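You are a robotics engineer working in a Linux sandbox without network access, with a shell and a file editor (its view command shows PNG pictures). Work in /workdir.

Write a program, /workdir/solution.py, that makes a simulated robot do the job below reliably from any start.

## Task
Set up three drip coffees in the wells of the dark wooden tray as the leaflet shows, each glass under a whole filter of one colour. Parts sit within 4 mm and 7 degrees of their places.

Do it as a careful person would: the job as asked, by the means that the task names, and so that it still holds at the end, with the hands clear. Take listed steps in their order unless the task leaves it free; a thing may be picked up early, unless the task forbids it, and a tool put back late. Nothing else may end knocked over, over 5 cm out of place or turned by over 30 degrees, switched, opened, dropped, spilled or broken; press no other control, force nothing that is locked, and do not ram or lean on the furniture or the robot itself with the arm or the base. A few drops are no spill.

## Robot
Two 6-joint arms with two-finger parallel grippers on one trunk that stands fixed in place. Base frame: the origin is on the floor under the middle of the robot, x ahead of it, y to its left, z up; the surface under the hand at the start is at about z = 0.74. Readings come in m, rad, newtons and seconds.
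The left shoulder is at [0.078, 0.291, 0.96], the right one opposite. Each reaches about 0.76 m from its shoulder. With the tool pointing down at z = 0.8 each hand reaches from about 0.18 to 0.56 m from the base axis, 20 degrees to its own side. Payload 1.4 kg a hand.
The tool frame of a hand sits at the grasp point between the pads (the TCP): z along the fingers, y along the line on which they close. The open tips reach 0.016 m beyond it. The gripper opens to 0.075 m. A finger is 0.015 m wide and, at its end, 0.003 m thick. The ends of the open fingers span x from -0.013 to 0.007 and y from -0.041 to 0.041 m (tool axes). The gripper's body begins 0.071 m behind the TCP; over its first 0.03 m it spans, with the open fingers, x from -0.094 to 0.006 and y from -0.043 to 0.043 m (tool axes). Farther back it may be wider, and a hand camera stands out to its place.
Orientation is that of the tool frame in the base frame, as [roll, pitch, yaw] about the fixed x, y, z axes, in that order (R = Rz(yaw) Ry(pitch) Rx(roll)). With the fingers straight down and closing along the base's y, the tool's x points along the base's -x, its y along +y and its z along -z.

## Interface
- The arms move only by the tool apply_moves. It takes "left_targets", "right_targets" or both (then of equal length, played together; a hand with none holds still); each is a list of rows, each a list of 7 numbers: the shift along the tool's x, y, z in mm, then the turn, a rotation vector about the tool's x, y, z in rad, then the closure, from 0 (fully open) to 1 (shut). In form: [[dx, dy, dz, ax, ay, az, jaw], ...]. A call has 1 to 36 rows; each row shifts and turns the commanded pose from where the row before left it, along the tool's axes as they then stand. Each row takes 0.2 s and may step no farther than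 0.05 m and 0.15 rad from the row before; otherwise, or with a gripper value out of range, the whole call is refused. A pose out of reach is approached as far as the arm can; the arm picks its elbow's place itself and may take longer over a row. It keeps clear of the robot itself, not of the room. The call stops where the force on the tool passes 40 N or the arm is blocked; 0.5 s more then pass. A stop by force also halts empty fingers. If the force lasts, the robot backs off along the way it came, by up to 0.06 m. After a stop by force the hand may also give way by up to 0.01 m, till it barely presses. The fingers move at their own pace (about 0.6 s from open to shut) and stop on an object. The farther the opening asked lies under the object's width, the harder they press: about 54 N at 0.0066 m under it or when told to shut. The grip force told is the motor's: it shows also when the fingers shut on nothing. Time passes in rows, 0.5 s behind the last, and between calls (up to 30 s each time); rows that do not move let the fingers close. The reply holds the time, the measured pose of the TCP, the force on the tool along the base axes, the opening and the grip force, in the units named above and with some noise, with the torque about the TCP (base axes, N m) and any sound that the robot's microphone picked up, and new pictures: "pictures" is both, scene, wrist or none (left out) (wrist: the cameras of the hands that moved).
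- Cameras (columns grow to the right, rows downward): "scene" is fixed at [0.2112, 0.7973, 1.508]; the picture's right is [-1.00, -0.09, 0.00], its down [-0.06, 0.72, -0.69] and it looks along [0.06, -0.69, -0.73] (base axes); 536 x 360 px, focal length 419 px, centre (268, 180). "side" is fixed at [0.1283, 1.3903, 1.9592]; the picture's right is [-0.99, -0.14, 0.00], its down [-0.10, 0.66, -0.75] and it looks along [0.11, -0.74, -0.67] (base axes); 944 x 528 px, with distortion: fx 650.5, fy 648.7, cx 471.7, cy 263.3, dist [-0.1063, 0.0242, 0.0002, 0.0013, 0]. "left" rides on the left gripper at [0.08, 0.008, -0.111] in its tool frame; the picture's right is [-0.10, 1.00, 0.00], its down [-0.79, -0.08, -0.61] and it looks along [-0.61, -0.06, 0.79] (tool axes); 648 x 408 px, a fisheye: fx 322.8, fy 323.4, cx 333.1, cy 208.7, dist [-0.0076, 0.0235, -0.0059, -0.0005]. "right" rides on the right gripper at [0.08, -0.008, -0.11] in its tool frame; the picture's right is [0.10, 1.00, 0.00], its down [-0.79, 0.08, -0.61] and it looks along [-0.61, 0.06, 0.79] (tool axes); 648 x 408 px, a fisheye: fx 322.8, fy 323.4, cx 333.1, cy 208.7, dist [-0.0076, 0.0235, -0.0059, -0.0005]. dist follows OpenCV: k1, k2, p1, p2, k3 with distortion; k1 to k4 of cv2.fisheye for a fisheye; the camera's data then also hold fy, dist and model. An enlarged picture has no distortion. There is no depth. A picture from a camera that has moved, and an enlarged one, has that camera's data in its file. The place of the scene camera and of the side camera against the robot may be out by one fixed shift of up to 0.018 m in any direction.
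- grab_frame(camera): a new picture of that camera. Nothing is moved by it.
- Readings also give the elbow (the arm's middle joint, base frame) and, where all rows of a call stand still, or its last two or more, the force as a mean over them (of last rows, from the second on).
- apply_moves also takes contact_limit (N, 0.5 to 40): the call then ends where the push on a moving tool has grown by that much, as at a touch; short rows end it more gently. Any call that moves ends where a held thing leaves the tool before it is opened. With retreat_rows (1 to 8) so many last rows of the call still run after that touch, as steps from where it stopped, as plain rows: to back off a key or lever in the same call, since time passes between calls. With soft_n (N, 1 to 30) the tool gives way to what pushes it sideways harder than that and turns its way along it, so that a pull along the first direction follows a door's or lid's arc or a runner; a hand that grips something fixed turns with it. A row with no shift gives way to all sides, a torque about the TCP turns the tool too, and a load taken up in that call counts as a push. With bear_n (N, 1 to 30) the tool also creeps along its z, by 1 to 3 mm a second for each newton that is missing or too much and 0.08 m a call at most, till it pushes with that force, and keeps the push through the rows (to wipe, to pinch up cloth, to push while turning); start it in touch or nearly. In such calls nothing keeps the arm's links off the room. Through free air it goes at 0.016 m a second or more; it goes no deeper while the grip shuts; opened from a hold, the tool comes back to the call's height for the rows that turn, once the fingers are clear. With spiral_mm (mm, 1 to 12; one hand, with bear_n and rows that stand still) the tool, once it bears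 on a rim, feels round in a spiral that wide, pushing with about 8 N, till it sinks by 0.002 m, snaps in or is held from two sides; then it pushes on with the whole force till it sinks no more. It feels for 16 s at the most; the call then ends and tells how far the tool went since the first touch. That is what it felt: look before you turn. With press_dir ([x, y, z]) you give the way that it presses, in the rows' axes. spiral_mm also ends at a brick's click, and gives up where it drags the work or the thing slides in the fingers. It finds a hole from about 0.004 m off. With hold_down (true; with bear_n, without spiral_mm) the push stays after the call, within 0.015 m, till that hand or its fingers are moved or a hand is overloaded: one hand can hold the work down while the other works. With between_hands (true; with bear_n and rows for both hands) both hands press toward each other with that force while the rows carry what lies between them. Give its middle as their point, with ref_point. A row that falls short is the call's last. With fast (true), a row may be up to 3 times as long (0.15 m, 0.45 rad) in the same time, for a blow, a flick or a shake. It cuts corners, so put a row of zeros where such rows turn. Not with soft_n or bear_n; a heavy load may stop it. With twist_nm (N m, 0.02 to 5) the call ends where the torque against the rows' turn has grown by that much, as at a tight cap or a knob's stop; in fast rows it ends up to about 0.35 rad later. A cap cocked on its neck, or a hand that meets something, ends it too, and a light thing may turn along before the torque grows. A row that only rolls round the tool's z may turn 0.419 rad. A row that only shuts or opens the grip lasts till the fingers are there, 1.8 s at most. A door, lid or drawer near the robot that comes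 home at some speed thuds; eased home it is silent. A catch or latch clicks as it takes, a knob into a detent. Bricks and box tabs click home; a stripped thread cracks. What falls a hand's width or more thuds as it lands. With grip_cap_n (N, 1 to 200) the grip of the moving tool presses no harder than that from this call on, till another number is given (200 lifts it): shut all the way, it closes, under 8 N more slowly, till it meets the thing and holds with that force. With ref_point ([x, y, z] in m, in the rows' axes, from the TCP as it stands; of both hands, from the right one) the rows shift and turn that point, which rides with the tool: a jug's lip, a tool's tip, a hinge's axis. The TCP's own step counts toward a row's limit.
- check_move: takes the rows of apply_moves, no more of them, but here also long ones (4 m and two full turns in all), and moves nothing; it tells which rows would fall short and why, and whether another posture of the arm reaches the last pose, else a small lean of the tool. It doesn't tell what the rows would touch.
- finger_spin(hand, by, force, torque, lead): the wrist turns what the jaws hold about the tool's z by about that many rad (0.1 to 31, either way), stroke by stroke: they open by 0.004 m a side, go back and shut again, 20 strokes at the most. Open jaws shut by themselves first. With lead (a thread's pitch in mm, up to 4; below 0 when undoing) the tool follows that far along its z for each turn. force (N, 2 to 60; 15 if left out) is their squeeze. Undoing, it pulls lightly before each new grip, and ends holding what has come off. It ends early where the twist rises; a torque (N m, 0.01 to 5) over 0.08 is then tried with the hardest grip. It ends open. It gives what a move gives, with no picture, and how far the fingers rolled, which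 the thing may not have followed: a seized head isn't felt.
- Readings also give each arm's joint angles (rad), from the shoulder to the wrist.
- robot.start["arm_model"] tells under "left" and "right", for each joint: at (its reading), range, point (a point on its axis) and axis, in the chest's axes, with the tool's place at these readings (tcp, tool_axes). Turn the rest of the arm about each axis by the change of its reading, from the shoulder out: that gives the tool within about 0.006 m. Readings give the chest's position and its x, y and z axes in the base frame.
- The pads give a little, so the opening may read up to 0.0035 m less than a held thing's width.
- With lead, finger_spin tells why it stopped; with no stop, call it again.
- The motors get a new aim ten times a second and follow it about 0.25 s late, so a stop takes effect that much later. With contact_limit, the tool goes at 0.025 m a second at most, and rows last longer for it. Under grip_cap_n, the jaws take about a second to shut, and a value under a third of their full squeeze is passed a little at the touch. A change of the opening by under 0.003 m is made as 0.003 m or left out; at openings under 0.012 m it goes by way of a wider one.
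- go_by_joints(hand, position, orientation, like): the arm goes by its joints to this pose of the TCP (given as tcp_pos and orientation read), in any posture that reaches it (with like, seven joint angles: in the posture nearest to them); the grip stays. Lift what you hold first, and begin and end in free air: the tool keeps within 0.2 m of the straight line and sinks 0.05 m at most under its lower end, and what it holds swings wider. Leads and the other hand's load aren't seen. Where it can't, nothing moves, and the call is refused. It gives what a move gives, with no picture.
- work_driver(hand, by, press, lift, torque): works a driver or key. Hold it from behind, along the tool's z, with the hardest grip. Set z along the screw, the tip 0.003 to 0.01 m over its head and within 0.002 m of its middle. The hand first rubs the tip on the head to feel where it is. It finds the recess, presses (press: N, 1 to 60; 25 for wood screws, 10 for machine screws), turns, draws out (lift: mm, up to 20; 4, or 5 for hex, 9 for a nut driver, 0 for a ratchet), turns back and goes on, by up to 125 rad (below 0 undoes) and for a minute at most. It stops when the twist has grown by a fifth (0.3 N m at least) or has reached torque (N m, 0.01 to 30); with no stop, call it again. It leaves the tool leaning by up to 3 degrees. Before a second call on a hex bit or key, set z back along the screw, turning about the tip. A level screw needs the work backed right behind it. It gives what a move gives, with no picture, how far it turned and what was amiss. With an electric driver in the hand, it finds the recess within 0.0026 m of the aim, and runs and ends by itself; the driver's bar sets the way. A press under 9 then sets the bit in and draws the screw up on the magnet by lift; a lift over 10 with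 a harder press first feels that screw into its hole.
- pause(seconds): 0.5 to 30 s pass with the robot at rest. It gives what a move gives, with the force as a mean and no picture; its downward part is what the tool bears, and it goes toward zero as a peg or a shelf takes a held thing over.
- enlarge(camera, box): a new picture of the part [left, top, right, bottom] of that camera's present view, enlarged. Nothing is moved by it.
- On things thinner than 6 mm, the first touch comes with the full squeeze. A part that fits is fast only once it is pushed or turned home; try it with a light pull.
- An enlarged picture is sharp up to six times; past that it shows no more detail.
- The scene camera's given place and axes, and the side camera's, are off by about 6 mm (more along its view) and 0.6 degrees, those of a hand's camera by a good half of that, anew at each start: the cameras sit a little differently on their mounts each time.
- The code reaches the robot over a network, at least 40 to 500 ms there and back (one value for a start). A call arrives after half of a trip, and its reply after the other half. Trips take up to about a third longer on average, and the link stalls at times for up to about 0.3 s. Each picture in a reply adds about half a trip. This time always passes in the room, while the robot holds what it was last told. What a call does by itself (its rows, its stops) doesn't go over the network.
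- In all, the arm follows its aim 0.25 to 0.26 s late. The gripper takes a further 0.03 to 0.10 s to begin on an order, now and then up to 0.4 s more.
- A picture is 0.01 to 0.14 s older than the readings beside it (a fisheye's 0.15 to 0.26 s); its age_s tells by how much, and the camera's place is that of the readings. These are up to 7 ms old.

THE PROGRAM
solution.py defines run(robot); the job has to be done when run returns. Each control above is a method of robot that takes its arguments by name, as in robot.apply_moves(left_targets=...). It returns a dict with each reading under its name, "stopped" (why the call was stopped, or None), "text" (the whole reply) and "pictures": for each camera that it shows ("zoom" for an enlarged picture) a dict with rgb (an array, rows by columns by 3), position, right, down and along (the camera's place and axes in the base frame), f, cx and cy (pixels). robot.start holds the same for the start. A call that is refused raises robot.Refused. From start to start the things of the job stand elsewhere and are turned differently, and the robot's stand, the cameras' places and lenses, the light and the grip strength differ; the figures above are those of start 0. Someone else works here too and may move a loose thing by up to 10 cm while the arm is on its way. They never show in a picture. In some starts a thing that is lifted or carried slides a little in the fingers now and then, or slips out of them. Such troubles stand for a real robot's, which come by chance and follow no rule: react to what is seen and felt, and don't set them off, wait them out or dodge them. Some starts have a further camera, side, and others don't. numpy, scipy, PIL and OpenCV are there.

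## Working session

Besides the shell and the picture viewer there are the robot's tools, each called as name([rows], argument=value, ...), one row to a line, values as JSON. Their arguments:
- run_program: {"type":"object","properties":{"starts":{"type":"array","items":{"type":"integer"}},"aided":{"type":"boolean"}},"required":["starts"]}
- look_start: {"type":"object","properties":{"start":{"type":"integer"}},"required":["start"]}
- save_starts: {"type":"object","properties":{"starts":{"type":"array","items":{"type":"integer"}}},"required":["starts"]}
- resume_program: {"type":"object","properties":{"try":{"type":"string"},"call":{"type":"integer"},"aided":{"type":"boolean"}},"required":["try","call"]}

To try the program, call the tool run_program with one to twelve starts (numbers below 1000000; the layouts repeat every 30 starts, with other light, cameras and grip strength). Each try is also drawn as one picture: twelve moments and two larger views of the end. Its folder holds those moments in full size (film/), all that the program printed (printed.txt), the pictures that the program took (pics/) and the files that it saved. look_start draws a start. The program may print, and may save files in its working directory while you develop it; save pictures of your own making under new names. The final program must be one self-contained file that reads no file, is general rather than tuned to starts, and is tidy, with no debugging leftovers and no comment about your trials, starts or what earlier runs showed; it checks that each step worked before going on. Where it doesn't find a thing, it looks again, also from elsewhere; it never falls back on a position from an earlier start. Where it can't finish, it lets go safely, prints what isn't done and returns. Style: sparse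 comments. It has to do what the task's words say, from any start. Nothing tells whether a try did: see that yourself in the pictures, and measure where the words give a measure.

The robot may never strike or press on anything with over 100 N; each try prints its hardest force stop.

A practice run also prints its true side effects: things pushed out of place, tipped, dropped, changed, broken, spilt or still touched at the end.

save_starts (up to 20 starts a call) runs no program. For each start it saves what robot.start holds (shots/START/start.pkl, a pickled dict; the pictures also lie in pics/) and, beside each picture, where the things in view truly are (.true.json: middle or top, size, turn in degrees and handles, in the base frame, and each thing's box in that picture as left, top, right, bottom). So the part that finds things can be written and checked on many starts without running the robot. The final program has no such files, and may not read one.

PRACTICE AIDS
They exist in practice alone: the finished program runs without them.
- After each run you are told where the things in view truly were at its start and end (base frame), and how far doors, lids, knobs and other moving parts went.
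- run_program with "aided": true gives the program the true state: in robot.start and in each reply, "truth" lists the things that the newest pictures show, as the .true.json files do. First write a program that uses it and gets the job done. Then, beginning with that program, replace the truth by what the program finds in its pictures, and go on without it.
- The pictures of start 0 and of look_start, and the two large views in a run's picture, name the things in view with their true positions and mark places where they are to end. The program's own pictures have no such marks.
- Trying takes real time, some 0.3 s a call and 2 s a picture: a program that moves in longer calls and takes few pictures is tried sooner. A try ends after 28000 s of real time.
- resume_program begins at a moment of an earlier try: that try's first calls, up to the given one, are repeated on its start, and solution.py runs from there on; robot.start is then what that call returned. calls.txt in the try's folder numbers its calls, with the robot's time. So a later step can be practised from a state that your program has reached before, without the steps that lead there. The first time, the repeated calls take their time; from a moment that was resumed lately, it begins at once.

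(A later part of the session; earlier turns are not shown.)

run_program(starts=[10,17,21,22,44,53], aided=true)

```text
start 10: the program ran to its end; ended at 825 s after 551 calls; force stops 0; side effects: none; picture: runs/030_start10/film.png
truly, at the start (base frame, m): coffee tray middle [0.533, -0.019, 0.749], turned 98.0 degrees; coffee glass middle [0.367, 0.071, 0.779], turned -85.0 degrees; red filter plate middle [0.498, 0.393, 0.772], turned -98.0 degrees; red filter chamber middle [0.661, -0.324, 0.768], turned 8.0 degrees; red filter press middle [0.405, -0.139, 0.756], turned 67.0 degrees; red filter lid middle [0.305, -0.295, 0.754], turned -159.0 degrees; coffee glass middle [0.367, 0.188, 0.779], turned -100.0 degrees; gold filter plate middle [0.617, 0.377, 0.772], turned -98.0 degrees; gold filter chamber middle [0.268, -0.198, 0.768], turned -156.0 degrees; gold filter press middle [0.357, -0.017, 0.756], turned 164.0 degrees; gold filter lid middle [0.478, -0.465, 0.754], turned 167.0 degrees; coffee glass middle [0.526, 0.242, 0.779], turned -2.0 degrees; blue filter plate middle [0.379, 0.409, 0.772], turned -98.0 degrees; blue filter chamber middle [0.352, -0.415, 0.768], turned -23.0 degrees; blue filter press middle [0.271, 0.05, 0.756], turned 147.0 degrees; blue filter lid middle [0.473, -0.294, 0.754], turned -95.0 degrees
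truly, at the end (base frame, m): coffee tray middle [0.533, -0.019, 0.749], turned 98.0 degrees; coffee glass middle [0.549, -0.133, 0.79], turned 177.0 degrees; red filter plate middle [0.498, 0.393, 0.772], turned -98.0 degrees; red filter chamber middle [0.661, -0.324, 0.768], turned 8.0 degrees; red filter press middle [0.405, -0.139, 0.756], turned 67.0 degrees; red filter lid middle [0.305, -0.295, 0.754], turned -159.0 degrees; coffee glass middle [0.534, -0.02, 0.79], turned 55.0 degrees; gold filter plate middle [0.534, -0.019, 0.831], turned -140.0 degrees; gold filter chamber middle [0.533, -0.019, 0.859], turned -172.0 degrees; gold filter press middle [0.357, -0.017, 0.756], turned 164.0 degrees; gold filter lid middle [0.478, -0.465, 0.754], turned 167.0 degrees; coffee glass middle [0.519, 0.094, 0.79], turned 22.0 degrees; blue filter plate middle [0.379, 0.409, 0.772], turned -98.0 degrees; blue filter chamber middle [0.352, -0.415, 0.768], turned -23.0 degrees; blue filter press middle [0.271, 0.05, 0.756], turned 147.0 degrees; blue filter lid middle [0.473, -0.294, 0.754], turned -95.0 degrees
Trouble: dropped on purpose
Trouble: dropped on purpose
Trouble: dropped on purpose
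Trouble: dropped on purpose
Not in place: red plate, blue plate, red chamber, blue chamber, red press, gold press, blue press, red lid, gold lid, blue lid
VERDICT ['red plate d299 t0 z0.764', 'red chamber d443 t0 z0.740', 'red press d259 t0 z0.740', 'red lid d444 t0 z0.740'] worst 567.9
calls 550 sim 825.1 real 465

start 17: the program ran to its end; ended at 1011 s after 655 calls; force stops 0; side effects: none; picture: runs/030_start17/film.png
truly, at the start (base frame, m): coffee tray middle [0.421, 0.189, 0.749], turned -82.0 degrees; coffee glass middle [0.317, 0.551, 0.779], turned -13.0 degrees; red filter plate middle [0.432, 0.443, 0.772], turned -87.0 degrees; red filter chamber middle [0.482, -0.121, 0.768], turned 113.0 degrees; red filter press middle [0.289, 0.031, 0.756], turned 48.0 degrees; red filter lid middle [0.352, -0.347, 0.754], turned 129.0 degrees; coffee glass middle [0.568, 0.246, 0.779], turned 174.0 degrees; gold filter plate middle [0.551, 0.448, 0.772], turned -87.0 degrees; gold filter chamber middle [0.318, -0.204, 0.768], turned -90.0 degrees; gold filter press middle [0.253, -0.122, 0.756], turned 140.0 degrees; gold filter lid middle [0.5, -0.253, 0.754], turned 88.0 degrees; coffee glass middle [0.57, 0.118, 0.779], turned 158.0 degrees; blue filter plate middle [0.312, 0.437, 0.772], turned -87.0 degrees; blue filter chamber middle [0.514, -0.36, 0.768], turned 176.0 degrees; blue filter press middle [0.258, 0.141, 0.756], turned -74.0 degrees; blue filter lid middle [0.573, -0.032, 0.754], turned 79.0 degrees
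truly, at the end (base frame, m): coffee tray middle [0.421, 0.189, 0.749], turned -82.0 degrees; coffee glass middle [0.405, 0.302, 0.79], turned -91.0 degrees; red filter plate middle [0.432, 0.443, 0.772], turned -87.0 degrees; red filter chamber middle [0.482, -0.121, 0.768], turned 113.0 degrees; red filter press middle [0.289, 0.031, 0.756], turned 48.0 degrees; red filter lid middle [0.352, -0.347, 0.754], turned 129.0 degrees; coffee glass middle [0.437, 0.076, 0.79], turned 171.0 degrees; gold filter plate middle [0.421, 0.188, 0.831], turned -122.0 degrees; gold filter chamber middle [0.299, 0.595, 0.768], turned -21.0 degrees; gold filter press middle [0.253, -0.122, 0.756], turned 140.0 degrees; gold filter lid middle [0.5, -0.253, 0.754], turned 88.0 degrees; coffee glass middle [0.422, 0.188, 0.79], turned -95.0 degrees; blue filter plate middle [0.312, 0.437, 0.772], turned -87.0 degrees; blue filter chamber middle [0.514, -0.36, 0.768], turned 176.0 degrees; blue filter press middle [0.258, 0.141, 0.756], turned -74.0 degrees; blue filter lid middle [0.573, -0.032, 0.754], turned 79.0 degrees
Trouble: dropped on purpose
Trouble: dropped on purpose
Trouble: dropped on purpose
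Trouble: dropped on purpose
Not in place: red plate, blue plate, red chamber, gold chamber, blue chamber, red press, gold press, blue press, red lid, gold lid, blue lid
VERDICT ['red plate d143 t0 z0.764', 'red chamber d431 t0 z0.740', 'red press d296 t0 z0.740', 'red lid d652 t0 z0.740'] worst 652.0
calls 654 sim 1010.4 real 709

start 21: the program ran to its end; ended at 1078 s after 673 calls; force stops 0; side effects: none; picture: runs/030_start21/film.png
truly, at the start (base frame, m): coffee tray middle [0.415, -0.018, 0.749], turned 81.0 degrees; coffee glass middle [0.305, 0.218, 0.779], turned 175.0 degrees; red filter plate middle [0.507, 0.345, 0.772], turned -94.0 degrees; red filter chamber middle [0.278, -0.479, 0.768], turned 151.0 degrees; red filter press middle [0.272, -0.022, 0.756], turned 29.0 degrees; red filter lid middle [0.445, -0.295, 0.754], turned -117.0 degrees; coffee glass middle [0.478, 0.24, 0.779], turned 102.0 degrees; gold filter plate middle [0.627, 0.337, 0.772], turned -94.0 degrees; gold filter chamber middle [0.265, -0.181, 0.768], turned 98.0 degrees; gold filter press middle [0.323, -0.387, 0.756], turned 43.0 degrees; gold filter lid middle [0.489, -0.452, 0.754], turned 62.0 degrees; coffee glass middle [0.574, 0.144, 0.779], turned 164.0 degrees; blue filter plate middle [0.387, 0.354, 0.772], turned -94.0 degrees; blue filter chamber middle [0.291, -0.292, 0.768], turned 61.0 degrees; blue filter press middle [0.259, 0.065, 0.756], turned -32.0 degrees; blue filter lid middle [0.591, -0.453, 0.754], turned -137.0 degrees
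truly, at the end (base frame, m): coffee tray middle [0.415, -0.018, 0.749], turned 81.0 degrees; coffee glass middle [0.398, -0.132, 0.79], turned -112.0 degrees; red filter plate middle [0.507, 0.345, 0.772], turned -94.0 degrees; red filter chamber middle [0.278, -0.479, 0.768], turned 151.0 degrees; red filter press middle [0.272, -0.022, 0.756], turned 29.0 degrees; red filter lid middle [0.445, -0.295, 0.754], turned -117.0 degrees; coffee glass middle [0.433, 0.095, 0.79], turned 122.0 degrees; gold filter plate middle [0.416, -0.018, 0.831], turned -141.0 degrees; gold filter chamber middle [0.355, 0.187, 0.772], turned -80.0 degrees; gold filter press middle [0.323, -0.387, 0.756], turned 43.0 degrees; gold filter lid middle [0.489, -0.452, 0.754], turned 62.0 degrees; coffee glass middle [0.415, -0.017, 0.79], turned -31.0 degrees; blue filter plate middle [0.298, 0.149, 0.748], turned -161.0 degrees; blue filter chamber middle [0.291, -0.292, 0.768], turned 61.0 degrees; blue filter press middle [0.258, 0.063, 0.756], turned -32.0 degrees; blue filter lid middle [0.591, -0.453, 0.754], turned -137.0 degrees
Trouble: dropped on purpose
Trouble: dropped on purpose
Trouble: dropped on purpose
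Trouble: dropped on purpose
Not in place: red plate, blue plate, red chamber, gold chamber, blue chamber, red press, gold press, blue press, red lid, gold lid, blue lid
VERDICT ['red plate d260 t0 z0.764', 'red chamber d595 t0 z0.740', 'red press d199 t0 z0.740', 'red lid d391 t0 z0.740'] worst 595.1
calls 672 sim 1077.7 real 669

start 22: the program ran to its end; ended at 425 s after 266 calls; force stops 0; side effects: none; picture: runs/030_start22/film.png
truly, at the start (base frame, m): coffee tray middle [0.48, 0.05, 0.749], turned -90.0 degrees; coffee glass middle [0.605, 0.35, 0.779], turned -82.0 degrees; red filter plate middle [0.56, 0.453, 0.772], turned -94.0 degrees; red filter chamber middle [0.334, -0.384, 0.768], turned 7.0 degrees; red filter press middle [0.383, 0.031, 0.756], turned -177.0 degrees; red filter lid middle [0.343, -0.203, 0.754], turned 117.0 degrees; coffee glass middle [0.397, 0.33, 0.779], turned -165.0 degrees; gold filter plate middle [0.68, 0.445, 0.772], turned -94.0 degrees; gold filter chamber middle [0.453, -0.432, 0.768], turned -33.0 degrees; gold filter press middle [0.314, 0.146, 0.756], turned -114.0 degrees; gold filter lid middle [0.595, -0.083, 0.754], turned 106.0 degrees; coffee glass middle [0.619, 0.16, 0.779], turned -132.0 degrees; blue filter plate middle [0.441, 0.461, 0.772], turned -94.0 degrees; blue filter chamber middle [0.723, -0.203, 0.768], turned 117.0 degrees; blue filter press middle [0.313, -0.091, 0.756], turned 59.0 degrees; blue filter lid middle [0.574, -0.287, 0.754], turned 105.0 degrees
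truly, at the end (base frame, m): coffee tray middle [0.48, 0.05, 0.749], turned -90.0 degrees; coffee glass middle [0.383, 0.265, 0.769], turned -58.0 degrees; red filter plate middle [0.56, 0.453, 0.772], turned -94.0 degrees; red filter chamber middle [0.334, -0.384, 0.768], turned 7.0 degrees; red filter press middle [0.383, 0.031, 0.756], turned -177.0 degrees; red filter lid middle [0.343, -0.203, 0.754], turned 117.0 degrees; coffee glass middle [0.48, 0.165, 0.79], turned -119.0 degrees; gold filter plate middle [0.68, 0.445, 0.772], turned -94.0 degrees; gold filter chamber middle [0.453, -0.432, 0.768], turned -33.0 degrees; gold filter press middle [0.314, 0.146, 0.756], turned -114.0 degrees; gold filter lid middle [0.595, -0.083, 0.754], turned 106.0 degrees; coffee glass middle [0.49, 0.314, 0.769], turned -164.0 degrees; blue filter plate middle [0.441, 0.461, 0.772], turned -94.0 degrees; blue filter chamber middle [0.723, -0.203, 0.768], turned 117.0 degrees; blue filter press middle [0.313, -0.091, 0.756], turned 59.0 degrees; blue filter lid middle [0.574, -0.287, 0.754], turned 105.0 degrees
Trouble: dropped on purpose
Trouble: dropped on purpose
Trouble: dropped on purpose
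Not in place: clear glass, clear glass, red plate, gold plate, blue plate, red chamber, gold chamber, blue chamber, red press, gold press, blue press, red lid, gold lid, blue lid
VERDICT ['red plate d299 t0 z0.764', 'red chamber d568 t0 z0.740', 'red press d165 t0 z0.740', 'red lid d393 t0 z0.740'] worst 568.1
calls 265 sim 424.8 real 349

start 44: the program ran to its end; ended at 1806 s after 886 calls; force stops 0; side effects: none; picture: runs/030_start44/film.png
truly, at the start (base frame, m): coffee tray middle [0.48, -0.05, 0.749], turned -90.0 degrees; coffee glass middle [0.481, 0.202, 0.779], turned -40.0 degrees; red filter plate middle [0.527, 0.375, 0.772], turned -82.0 degrees; red filter chamber middle [0.364, -0.209, 0.768], turned 173.0 degrees; red filter press middle [0.331, -0.088, 0.756], turned -122.0 degrees; red filter lid middle [0.607, -0.287, 0.754], turned 33.0 degrees; coffee glass middle [0.623, -0.053, 0.779], turned 174.0 degrees; gold filter plate middle [0.645, 0.392, 0.772], turned -82.0 degrees; gold filter chamber middle [0.474, -0.48, 0.768], turned -125.0 degrees; gold filter press middle [0.376, -0.371, 0.756], turned 90.0 degrees; gold filter lid middle [0.345, -0.465, 0.754], turned 135.0 degrees; coffee glass middle [0.624, 0.176, 0.779], turned -127.0 degrees; blue filter plate middle [0.408, 0.357, 0.772], turned -82.0 degrees; blue filter chamber middle [0.452, -0.297, 0.768], turned -168.0 degrees; blue filter press middle [0.331, 0.104, 0.756], turned -94.0 degrees; blue filter lid middle [0.59, -0.399, 0.754], turned 63.0 degrees
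truly, at the end (base frame, m): coffee tray middle [0.48, -0.05, 0.749], turned -90.0 degrees; coffee glass middle [0.481, 0.065, 0.79], turned -126.0 degrees; red filter plate middle [0.527, 0.375, 0.772], turned -82.0 degrees; red filter chamber middle [0.364, -0.209, 0.768], turned 173.0 degrees; red filter press middle [0.331, -0.088, 0.756], turned -122.0 degrees; red filter lid middle [0.607, -0.287, 0.754], turned 33.0 degrees; coffee glass middle [0.482, -0.166, 0.79], turned 77.0 degrees; gold filter plate middle [0.48, -0.049, 0.831], turned -130.0 degrees; gold filter chamber middle [0.44, -0.48, 0.768], turned 168.0 degrees; gold filter press middle [0.376, -0.371, 0.756], turned 90.0 degrees; gold filter lid middle [0.345, -0.465, 0.754], turned 135.0 degrees; coffee glass middle [0.48, -0.049, 0.79], turned -150.0 degrees; blue filter plate middle [0.408, 0.357, 0.772], turned -82.0 degrees; blue filter chamber middle [0.452, -0.297, 0.768], turned -168.0 degrees; blue filter press middle [0.331, 0.104, 0.756], turned -94.0 degrees; blue filter lid middle [0.59, -0.399, 0.754], turned 63.0 degrees
Trouble: dropped on purpose
Trouble: dropped on purpose
Trouble: dropped on purpose
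Trouble: dropped on purpose
Not in place: red plate, blue plate, red chamber, gold chamber, blue chamber, red press, gold press, blue press, red lid, gold lid, blue lid
VERDICT ['red plate d314 t0 z0.764', 'red chamber d298 t0 z0.740', 'red press d214 t0 z0.740', 'red lid d374 t0 z0.740'] worst 526.9
calls 885 sim 1804.9 real 1173

start 53: the program ran to its end; ended at 1222 s after 705 calls; force stops 0; side effects: dc glass1 on the floor; picture: runs/030_start53/film.png
truly, at the start (base frame, m): coffee tray middle [0.536, 0.061, 0.749], turned -88.0 degrees; coffee glass middle [0.692, 0.15, 0.779], turned -36.0 degrees; red filter plate middle [0.581, 0.481, 0.772], turned -77.0 degrees; red filter chamber middle [0.676, 0.037, 0.768], turned 98.0 degrees; red filter press middle [0.4, -0.021, 0.756], turned 116.0 degrees; red filter lid middle [0.42, -0.436, 0.754], turned -34.0 degrees; coffee glass middle [0.506, 0.313, 0.779], turned 5.0 degrees; gold filter plate middle [0.699, 0.507, 0.772], turned -77.0 degrees; gold filter chamber middle [0.509, -0.232, 0.768], turned -100.0 degrees; gold filter press middle [0.424, -0.114, 0.756], turned -163.0 degrees; gold filter lid middle [0.622, -0.317, 0.754], turned 6.0 degrees; coffee glass middle [0.661, 0.367, 0.779], turned 158.0 degrees; blue filter plate middle [0.464, 0.455, 0.772], turned -77.0 degrees; blue filter chamber middle [0.664, -0.063, 0.768], turned 147.0 degrees; blue filter press middle [0.403, 0.273, 0.756], turned -151.0 degrees; blue filter lid middle [0.403, -0.251, 0.754], turned 128.0 degrees
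truly, at the end (base frame, m): coffee tray middle [0.536, 0.061, 0.749], turned -88.0 degrees; coffee glass middle [0.533, 0.177, 0.79], turned -1.0 degrees; red filter plate middle [0.581, 0.481, 0.772], turned -77.0 degrees; red filter chamber middle [0.676, 0.037, 0.768], turned 98.0 degrees; red filter press middle [0.4, -0.021, 0.756], turned 116.0 degrees; red filter lid middle [0.42, -0.436, 0.754], turned -34.0 degrees; coffee glass middle [0.268, 0.495, 0.029], turned 158.0 degrees; gold filter plate middle [0.699, 0.507, 0.772], turned -77.0 degrees; gold filter chamber middle [0.509, -0.232, 0.768], turned -100.0 degrees; gold filter press middle [0.424, -0.114, 0.756], turned -163.0 degrees; gold filter lid middle [0.622, -0.317, 0.754], turned 6.0 degrees; coffee glass middle [0.542, -0.053, 0.79], turned -163.0 degrees; blue filter plate middle [0.464, 0.455, 0.772], turned -77.0 degrees; blue filter chamber middle [0.664, -0.063, 0.768], turned 147.0 degrees; blue filter press middle [0.403, 0.273, 0.756], turned -151.0 degrees; blue filter lid middle [0.403, -0.251, 0.754], turned 128.0 degrees
Trouble: dropped on purpose
Trouble: dropped on purpose
Trouble: dropped on purpose
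Trouble: the fingers do not get down to the clear glass
Not in place: clear glass, red plate, gold plate, blue plate, red chamber, gold chamber, blue chamber, red press, gold press, blue press, red lid, gold lid, blue lid
VERDICT ['red plate d309 t0 z0.764', 'red chamber d200 t0 z0.740', 'red press d237 t0 z0.740', 'red lid d622 t0 z0.740'] worst 622.1
calls 704 sim 1221.3 real 805
```

```bash
cd /workdir; for s in 10 17 21 22 44 53; do echo == $s; awk '/unsure/{f=1} f' runs/030_start$s/log.txt | grep "TOPPLED\|hunted\|spot \[\|grip None\|Trouble: [^d]\|STOPPED\|KEPT\|INSPECT\|lower False\|SHORT\|placed.*, [1-9][0-9])\|Traceback" | sed -e 's/array//g' -e 's/np.True_/T/' -e 's/  */ /g' | cut -c1-125; done
```

```text
== 10
 92 182 hunted 8 ('clear glass', T, ([ 239.4, -118.3, 740.0]))
 130 246 TOPPLED? clear glass [317.1 135.0 773.5] az -98 lean 86 merit 0.66 true (([321.0, 138.0]), 86)
 136 258 hunted 9 ('clear glass', T, ([324.1, 173.9, 768.6]))
 173 318 hunted 6 ('clear glass', T, ([375.9, 203.8, 740.0]))
 277 445 PICK clear glass right tilt -0.5 cost 3.1 slot None spot [ 0.3 -0.1 0.7]
 483 724 hunted 6 ('gold chamber', T, ([292.7, 251.7, 740.0]))
== 17
 84 140 TOPPLED? clear glass [290.5 225.3 771.0] az -48 lean 86 merit 0.66 true (([290.0, 226.0]), 86)
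 90 152 hunted 9 ('clear glass', T, ([265.0, 254.1, 764.4]))
 124 205 TOPPLED? clear glass [328.8 561.7 766.3] az 134 lean 85 merit 0.65 true (([331.0, 560.0]), 86)
 130 215 hunted 9 ('clear glass', T, ([355.0, 532.5, 766.6]))
 161 271 TOPPLED? clear glass [370.7 -50.2 768.5] az 33 lean 86 merit 0.66 true (([367.0, -50.0]), 86)
 167 284 hunted 10 ('clear glass', T, ([338.5, -70.9, 764.7]))
 167 284 PICK clear glass left tilt 0.9 cost 2.9 slot None spot [ 0.4 -0.3 0.7]
 270 424 PICK clear glass left tilt 1.1 cost 3.3 slot None spot [0.3 0.5 0.7]
 366 534 PICK clear glass left tilt -0.9 cost 7.0 slot None spot [0.3 0.3 0.7]
 560 758 TOPPLED? gold chamber [272.7 624.2 771.4] az -178 lean 88 merit 0.51 true (([299.0, 595.0]), 180)
 569 784 TOPPLED? gold chamber [247.6 636.0 767.0] az 1 lean 87 merit 0.53 true (([299.0, 595.0]), 180)
 575 798 TOPPLED? gold chamber [178.2 545.5 768.3] az 1 lean 90 merit 0.55 true (([299.0, 595.0]), 180)
 584 824 TOPPLED? gold chamber [187.7 76.4 762.1] az -179 lean 86 merit 0.54 true (([299.0, 595.0]), 180)
 590 842 TOPPLED? gold chamber [378.9 391.4 768.5] az 7 lean 89 merit 0.56 true (([299.0, 595.0]), 180)
 599 866 TOPPLED? gold chamber [723.2 285.4 765.4] az -90 lean 85 merit 0.54 true (([299.0, 595.0]), 180)
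 605 882 TOPPLED? gold chamber [ 185.9 -104.9 751.8] az -89 lean 88 merit 0.49 true (([299.0, 595.0]), 180)
 615 909 TOPPLED? gold chamber [365.4 122.7 768.3] az -178 lean 92 merit 0.50 true (([299.0, 595.0]), 180)
 622 932 TOPPLED? gold chamber [676.6 117.9 772.1] az 92 lean 89 merit 0.53 true (([299.0, 595.0]), 180)
 629 952 TOPPLED? gold chamber [ 193.4 -281.3 769.6] az -179 lean 83 merit 0.55 true (([299.0, 595.0]), 180)
 635 965 hunted 78 ('gold chamber', T, ([ 219.2, -281.3, 755.8]))
 638 973 TOPPLED? gold chamber [ 192.5 -335.6 761.3] az -180 lean 85 merit 0.58 true (([299.0, 595.0]), 180)
 644 986 hunted 9 ('gold chamber', T, ([ 216.1, -338.2, 751.3]))
 647 994 TOPPLED? gold chamber [ 192.9 -380.5 763.3] az -179 lean 86 merit 0.51 true (([299.0, 595.0]), 180)
 653 1007 hunted 9 ('gold chamber', T, ([ 216.8, -379.0, 745.5]))
== 21
 92 168 hunted 6 ('clear glass', T, ([473.0, 266.9, 740.0]))
 124 220 TOPPLED? clear glass [332.3 283.0 766.2] az 111 lean 87 merit 0.80 true (([333.0, 282.0]), 86)
 130 233 hunted 9 ('clear glass', T, ([345.8, 247.0, 765.3]))
 230 359 TOPPLED? clear glass [282.4 131.7 770.8] az -95 lean 85 merit 0.81 true (([285.0, 131.0]), 86)
 236 371 hunted 9 ('clear glass', T, ([285.8, 171.0, 768.4]))
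 236 371 PICK clear glass right tilt -0.7 cost 5.1 slot None spot [ 0.4 -0.4 0.7]
 332 506 PICK blue plate left tilt 0.2 cost 0.2 slot None spot [0.3 0.2 0.7]
 377 567 PICK clear glass left tilt -0.5 cost 4.9 slot None spot [0.4 0.2 0.7]
 588 848 TOPPLED? gold chamber [199.0 87.8 771.1] az 144 lean 90 merit 0.46 true (([355.0, 187.0]), 172)
 603 893 TOPPLED? gold chamber [182.5 278.0 768.8] az -90 lean 88 merit 0.68 true (([355.0, 187.0]), 172)
 612 920 TOPPLED? gold chamber [ 182.1 -131.0 756.9] az -90 lean 90 merit 0.54 true (([355.0, 187.0]), 172)
 628 959 hunted 43 ('gold chamber', T, ([ 180.2, -100.2, 752.9]))
 634 974 TOPPLED? gold chamber [179.6 104.7 765.9] az 0 lean 87 merit 0.62 true (([355.0, 187.0]), 172)
 641 998 hunted 13 ('gold chamber', T, ([162.6, 102.6, 766.2]))
 641 998 PICK gold chamber left tilt 0.8 cost 3.3 slot None spot [0.4 0.2 0.7]
 652 1018 TOPPLED? gold chamber [344.8 184.4 771.4] az 118 lean 91 merit 0.46 true (([355.0, 187.0]), 172)
 664 1045 TOPPLED? gold chamber [ 180.5 -139.1 768.2] az 179 lean 95 merit 0.38 true (([355.0, 187.0]), 172)
 671 1068 hunted 22 ('gold chamber', T, ([ 209.5, -140.8, 769.0]))
== 22
 87 151 hunted 6 ('clear glass', T, ([348.5, 257.0, 740.0]))
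 177 251 TOPPLED? clear glass [381.1 266.9 768.1] az 32 lean 86 merit 0.62 true (([383.0, 265.0]), 86)
 183 263 hunted 9 ('clear glass', T, ([348.5, 246.1, 764.7]))
 222 319 TOPPLED? clear glass [486.1 314.9 770.8] az -71 lean 86 merit 0.56 true (([490.0, 314.0]), 86)
 228 331 hunted 9 ('clear glass', T, ([474.0, 350.9, 766.3]))
 231 342 TOPPLED? clear glass [381.9 267.0 766.3] az 32 lean 86 merit 0.64 true (([383.0, 265.0]), 86)
 240 361 TOPPLED? clear glass [486.4 314.8 770.8] az -71 lean 85 merit 0.56 true (([490.0, 314.0]), 86)
 246 373 hunted 18 ('clear glass', T, ([348.0, 245.9, 766.3])) ('clear glass', np.True_, ([474.2, 351.1, 766.3]))
 249 383 TOPPLED? clear glass [381.9 267.0 766.7] az 32 lean 86 merit 0.64 true (([383.0, 265.0]), 86)
 258 404 TOPPLED? clear glass [487.0 314.8 769.5] az -71 lean 84 merit 0.56 true (([490.0, 314.0]), 86)
 264 416 hunted 18 ('clear glass', T, ([348.1, 246.0, 765.8])) ('clear glass', np.True_, ([474.7, 351.1, 765.1]))
== 44
 91 183 TOPPLED? clear glass [343.9 238.3 767.4] az 136 lean 86 merit 0.78 true (([340.0, 239.0]), 86)
 97 197 hunted 9 ('clear glass', T, ([371.4, 211.4, 766.9]))
 129 256 TOPPLED? clear glass [496.2 277.3 769.4] az 79 lean 87 merit 0.62 true (([493.0, 277.0]), 86)
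 135 270 hunted 9 ('clear glass', T, ([490.1, 238.5, 764.8]))
 174 344 hunted 6 ('clear glass', T, ([311.4, 23.0, 740.0]))
 226 411 PICK clear glass left tilt -0.5 cost 2.8 slot None spot [0.3 0.0 0.7]
 334 563 PICK clear glass left tilt 1.1 cost 6.2 slot None spot [ 0.3 -0.3 0.7]
 567 930 TOPPLED? gold chamber [ 470.1 -671.9 768.5] az -93 lean 89 merit 0.34 true (([ 440.0, -480.0]), 180)
 573 948 TOPPLED? gold chamber [ 415.6 -473.4 771.9] az 179 lean 89 merit 0.50 true (([ 440.0, -480.0]), 180)
 582 970 hunted 22 ('gold chamber', T, ([ 439.4, -478.6, 773.9]))
 582 970 PICK gold chamber right tilt -0.7 cost 4.8 slot None spot [ 0.5 -0.4 0.7]
 596 1002 TOPPLED? gold chamber [ 350.5 -294.1 765.3] az -0 lean 86 merit 0.50 true (([ 440.0, -480.0]), 180)
 602 1021 TOPPLED? gold chamber [ 415.5 -473.5 771.9] az 179 lean 91 merit 0.50 true (([ 440.0, -480.0]), 180)
 614 1047 TOPPLED? gold chamber [ 229.3 -488.9 763.5] az -0 lean 85 merit 0.55 true (([ 440.0, -480.0]), 180)
 620 1062 TOPPLED? gold chamber [ 354.0 -156.3 766.7] az -0 lean 90 merit 0.40 true (([ 440.0, -480.0]), 180)
 629 1091 TOPPLED? gold chamber [ 483.6 -203.7 768.3] az -90 lean 96 merit 0.43 true (([ 440.0, -480.0]), 180)
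 638 1114 hunted 48 ('gold chamber', T, ([ 494.0, -177.2, 777.7]))
 638 1114 PICK gold chamber right tilt -0.6 cost 6.9 slot None spot [ 0.5 -0.4 0.7]
 649 1140 TOPPLED? gold chamber [ 496.0 -205.2 768.7] az 90 lean 90 merit 0.30 true (([ 440.0, -480.0]), 180)
 658 1161 TOPPLED? gold chamber [439.4 -90.4 765.1] az 180 lean 90 merit 0.60 true (([ 440.0, -480.0]), 180)
 667 1186 TOPPLED? gold chamber [ 434.4 -422.1 771.8] az -90 lean 89 merit 0.44 true (([ 440.0, -480.0]), 180)
 676 1208 hunted 30 ('gold chamber', T, ([ 437.6, -399.8, 765.1]))
 676 1208 PICK gold chamber right tilt 1.1 cost 2.9 slot None spot [0.3 0.0 0.7]
 687 1230 TOPPLED? gold chamber [ 351.6 -276.1 766.3] az -1 lean 88 merit 0.46 true (([ 440.0, -480.0]), 180)
 696 1251 TOPPLED? gold chamber [ 354.6 -288.9 770.7] az 180 lean 90 merit 0.61 true (([ 440.0, -480.0]), 180)
 702 1268 TOPPLED? gold chamber [ 441.2 -483.5 760.7] az -72 lean 90 merit 0.44 true (([ 440.0, -480.0]), 180)
 711 1294 TOPPLED? gold chamber [ 356.0 -157.1 768.0] az 180 lean 89 merit 0.51 true (([ 440.0, -480.0]), 180)
 717 1313 TOPPLED? gold chamber [ 229.2 -486.3 765.8] az -0 lean 84 merit 0.55 true (([ 440.0, -480.0]), 180)
 723 1329 TOPPLED? gold chamber [236.8 10.6 773.7] az 180 lean 90 merit 0.43 true (([ 440.0, -480.0]), 180)
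 741 1380 TOPPLED? gold chamber [227.5 119.0 774.7] az 180 lean 88 merit 0.52 true (([ 440.0, -480.0]), 180)
 754 1426 TOPPLED? gold chamber [235.2 379.5 772.5] az -0 lean 89 merit 0.58 true (([ 440.0, -480.0]), 180)
 763 1452 TOPPLED? gold chamber [354.8 533.0 766.5] az -1 lean 88 merit 0.50 true (([ 440.0, -480.0]), 180)
 769 1468 TOPPLED? gold chamber [227.0 518.4 769.1] az -1 lean 84 merit 0.55 true (([ 440.0, -480.0]), 180)
 775 1484 hunted 91 ('gold chamber', False, ([199.2, 518.7, 766.0]))
 779 1498 TOPPLED? gold chamber [ 351.2 -276.6 766.9] az -1 lean 88 merit 0.46 true (([ 440.0, -480.0]), 180)
 788 1520 TOPPLED? gold chamber [ 352.5 -287.5 768.3] az -1 lean 90 merit 0.50 true (([ 440.0, -480.0]), 180)
 794 1539 TOPPLED? gold chamber [ 442.3 -486.5 756.9] az -69 lean 89 merit 0.48 true (([ 440.0, -480.0]), 180)
 806 1572 TOPPLED? gold chamber [ 433.7 -451.9 771.3] az -92 lean 87 merit 0.35 true (([ 440.0, -480.0]), 180)
 812 1591 TOPPLED? gold chamber [ 229.0 -486.3 766.3] az -0 lean 84 merit 0.55 true (([ 440.0, -480.0]), 180)
 818 1608 TOPPLED? gold chamber [236.8 13.3 768.3] az 180 lean 91 merit 0.42 true (([ 440.0, -480.0]), 180)
 836 1659 TOPPLED? gold chamber [225.0 119.9 775.8] az -0 lean 91 merit 0.50 true (([ 440.0, -480.0]), 180)
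 852 1710 TOPPLED? gold chamber [234.9 379.3 769.6] az -0 lean 89 merit 0.45 true (([ 440.0, -480.0]), 180)
 861 1736 TOPPLED? gold chamber [353.9 532.7 766.8] az -1 lean 88 merit 0.50 true (([ 440.0, -480.0]), 180)
 867 1751 TOPPLED? gold chamber [226.4 518.6 767.4] az -0 lean 85 merit 0.54 true (([ 440.0, -480.0]), 180)
 873 1766 hunted 98 ('gold chamber', False, ([198.5, 518.8, 764.9]))
== 53
 90 174 TOPPLED? clear glass [ 456.1 -307.5 766.1] az 127 lean 86 merit 0.52 true (([ 456.0, -305.0]), 86)
 96 186 hunted 11 ('clear glass', T, ([ 476.7, -338.1, 769.2]))
 152 282 TOPPLED? clear glass [518.7 303.9 768.4] az -74 lean 86 merit 0.58 true (([521.0, 305.0]), 86)
 158 295 hunted 15 ('clear glass', T, ([508.4, 340.3, 764.6]))
 158 295 PICK clear glass left tilt 1.0 cost 3.2 slot None spot [0.4 0.2 0.7]
 246 516 hunted 59 ('clear glass', False, ([745.9, 382.3, 740.0]))
 306 688 hunted 60 ('clear glass', False, ([745.6, 382.6, 739.9]))
 306 688 PICK clear glass left tilt 1.2 cost 4.1 slot None spot [0.4 0.2 0.7]
 410 820 PICK clear glass right tilt -0.5 cost 5.0 slot None spot [0.4 0.1 0.7]
 477 911 lower False 36 off [ 5.0 -3.4 59.9] turn [-0.9 -1.6 -0.0] spare 35 F [0.4 1.4 5.2]
 521 958 lower False 42 off [ 5.9 -1.2 57.9] turn [-0.2 -1.8 -0.0] spare 31 F [-1.6 6.2 14.2]
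 525 963 placed clear glass truth (([416.0, 80.0, 793.0]), 11) 
 538 993 TOPPLED? clear glass [407.8 91.1 766.4] az -75 lean 86 merit 0.58 true (([409.0, 94.0]), 87)
 544 1005 hunted 9 ('clear glass', T, ([397.4, 128.4, 763.7]))
 544 1005 PICK clear glass left tilt 1.1 cost 3.3 slot None spot [0.5 0.4 0.7]
 575 1048 lower False 21 off [ 4.9 -3.5 -11.2] turn [-1.5 -1.3 -0.0] spare 5 F [-5.7 5.5 0.4]
 575 1048 PRINT Trouble: the fingers do not get down to the clear glass
 581 1059 PICK clear glass right tilt 1.1 cost 4.9 slot None spot [ 0.5 -0.3 0.7]
 670 1174 lower False 18 off [ 4.3 1.8 18.6] turn [ 0.4 -0.6 -0.1] spare 60 F [-5.4 -3.7 -1.1]
```

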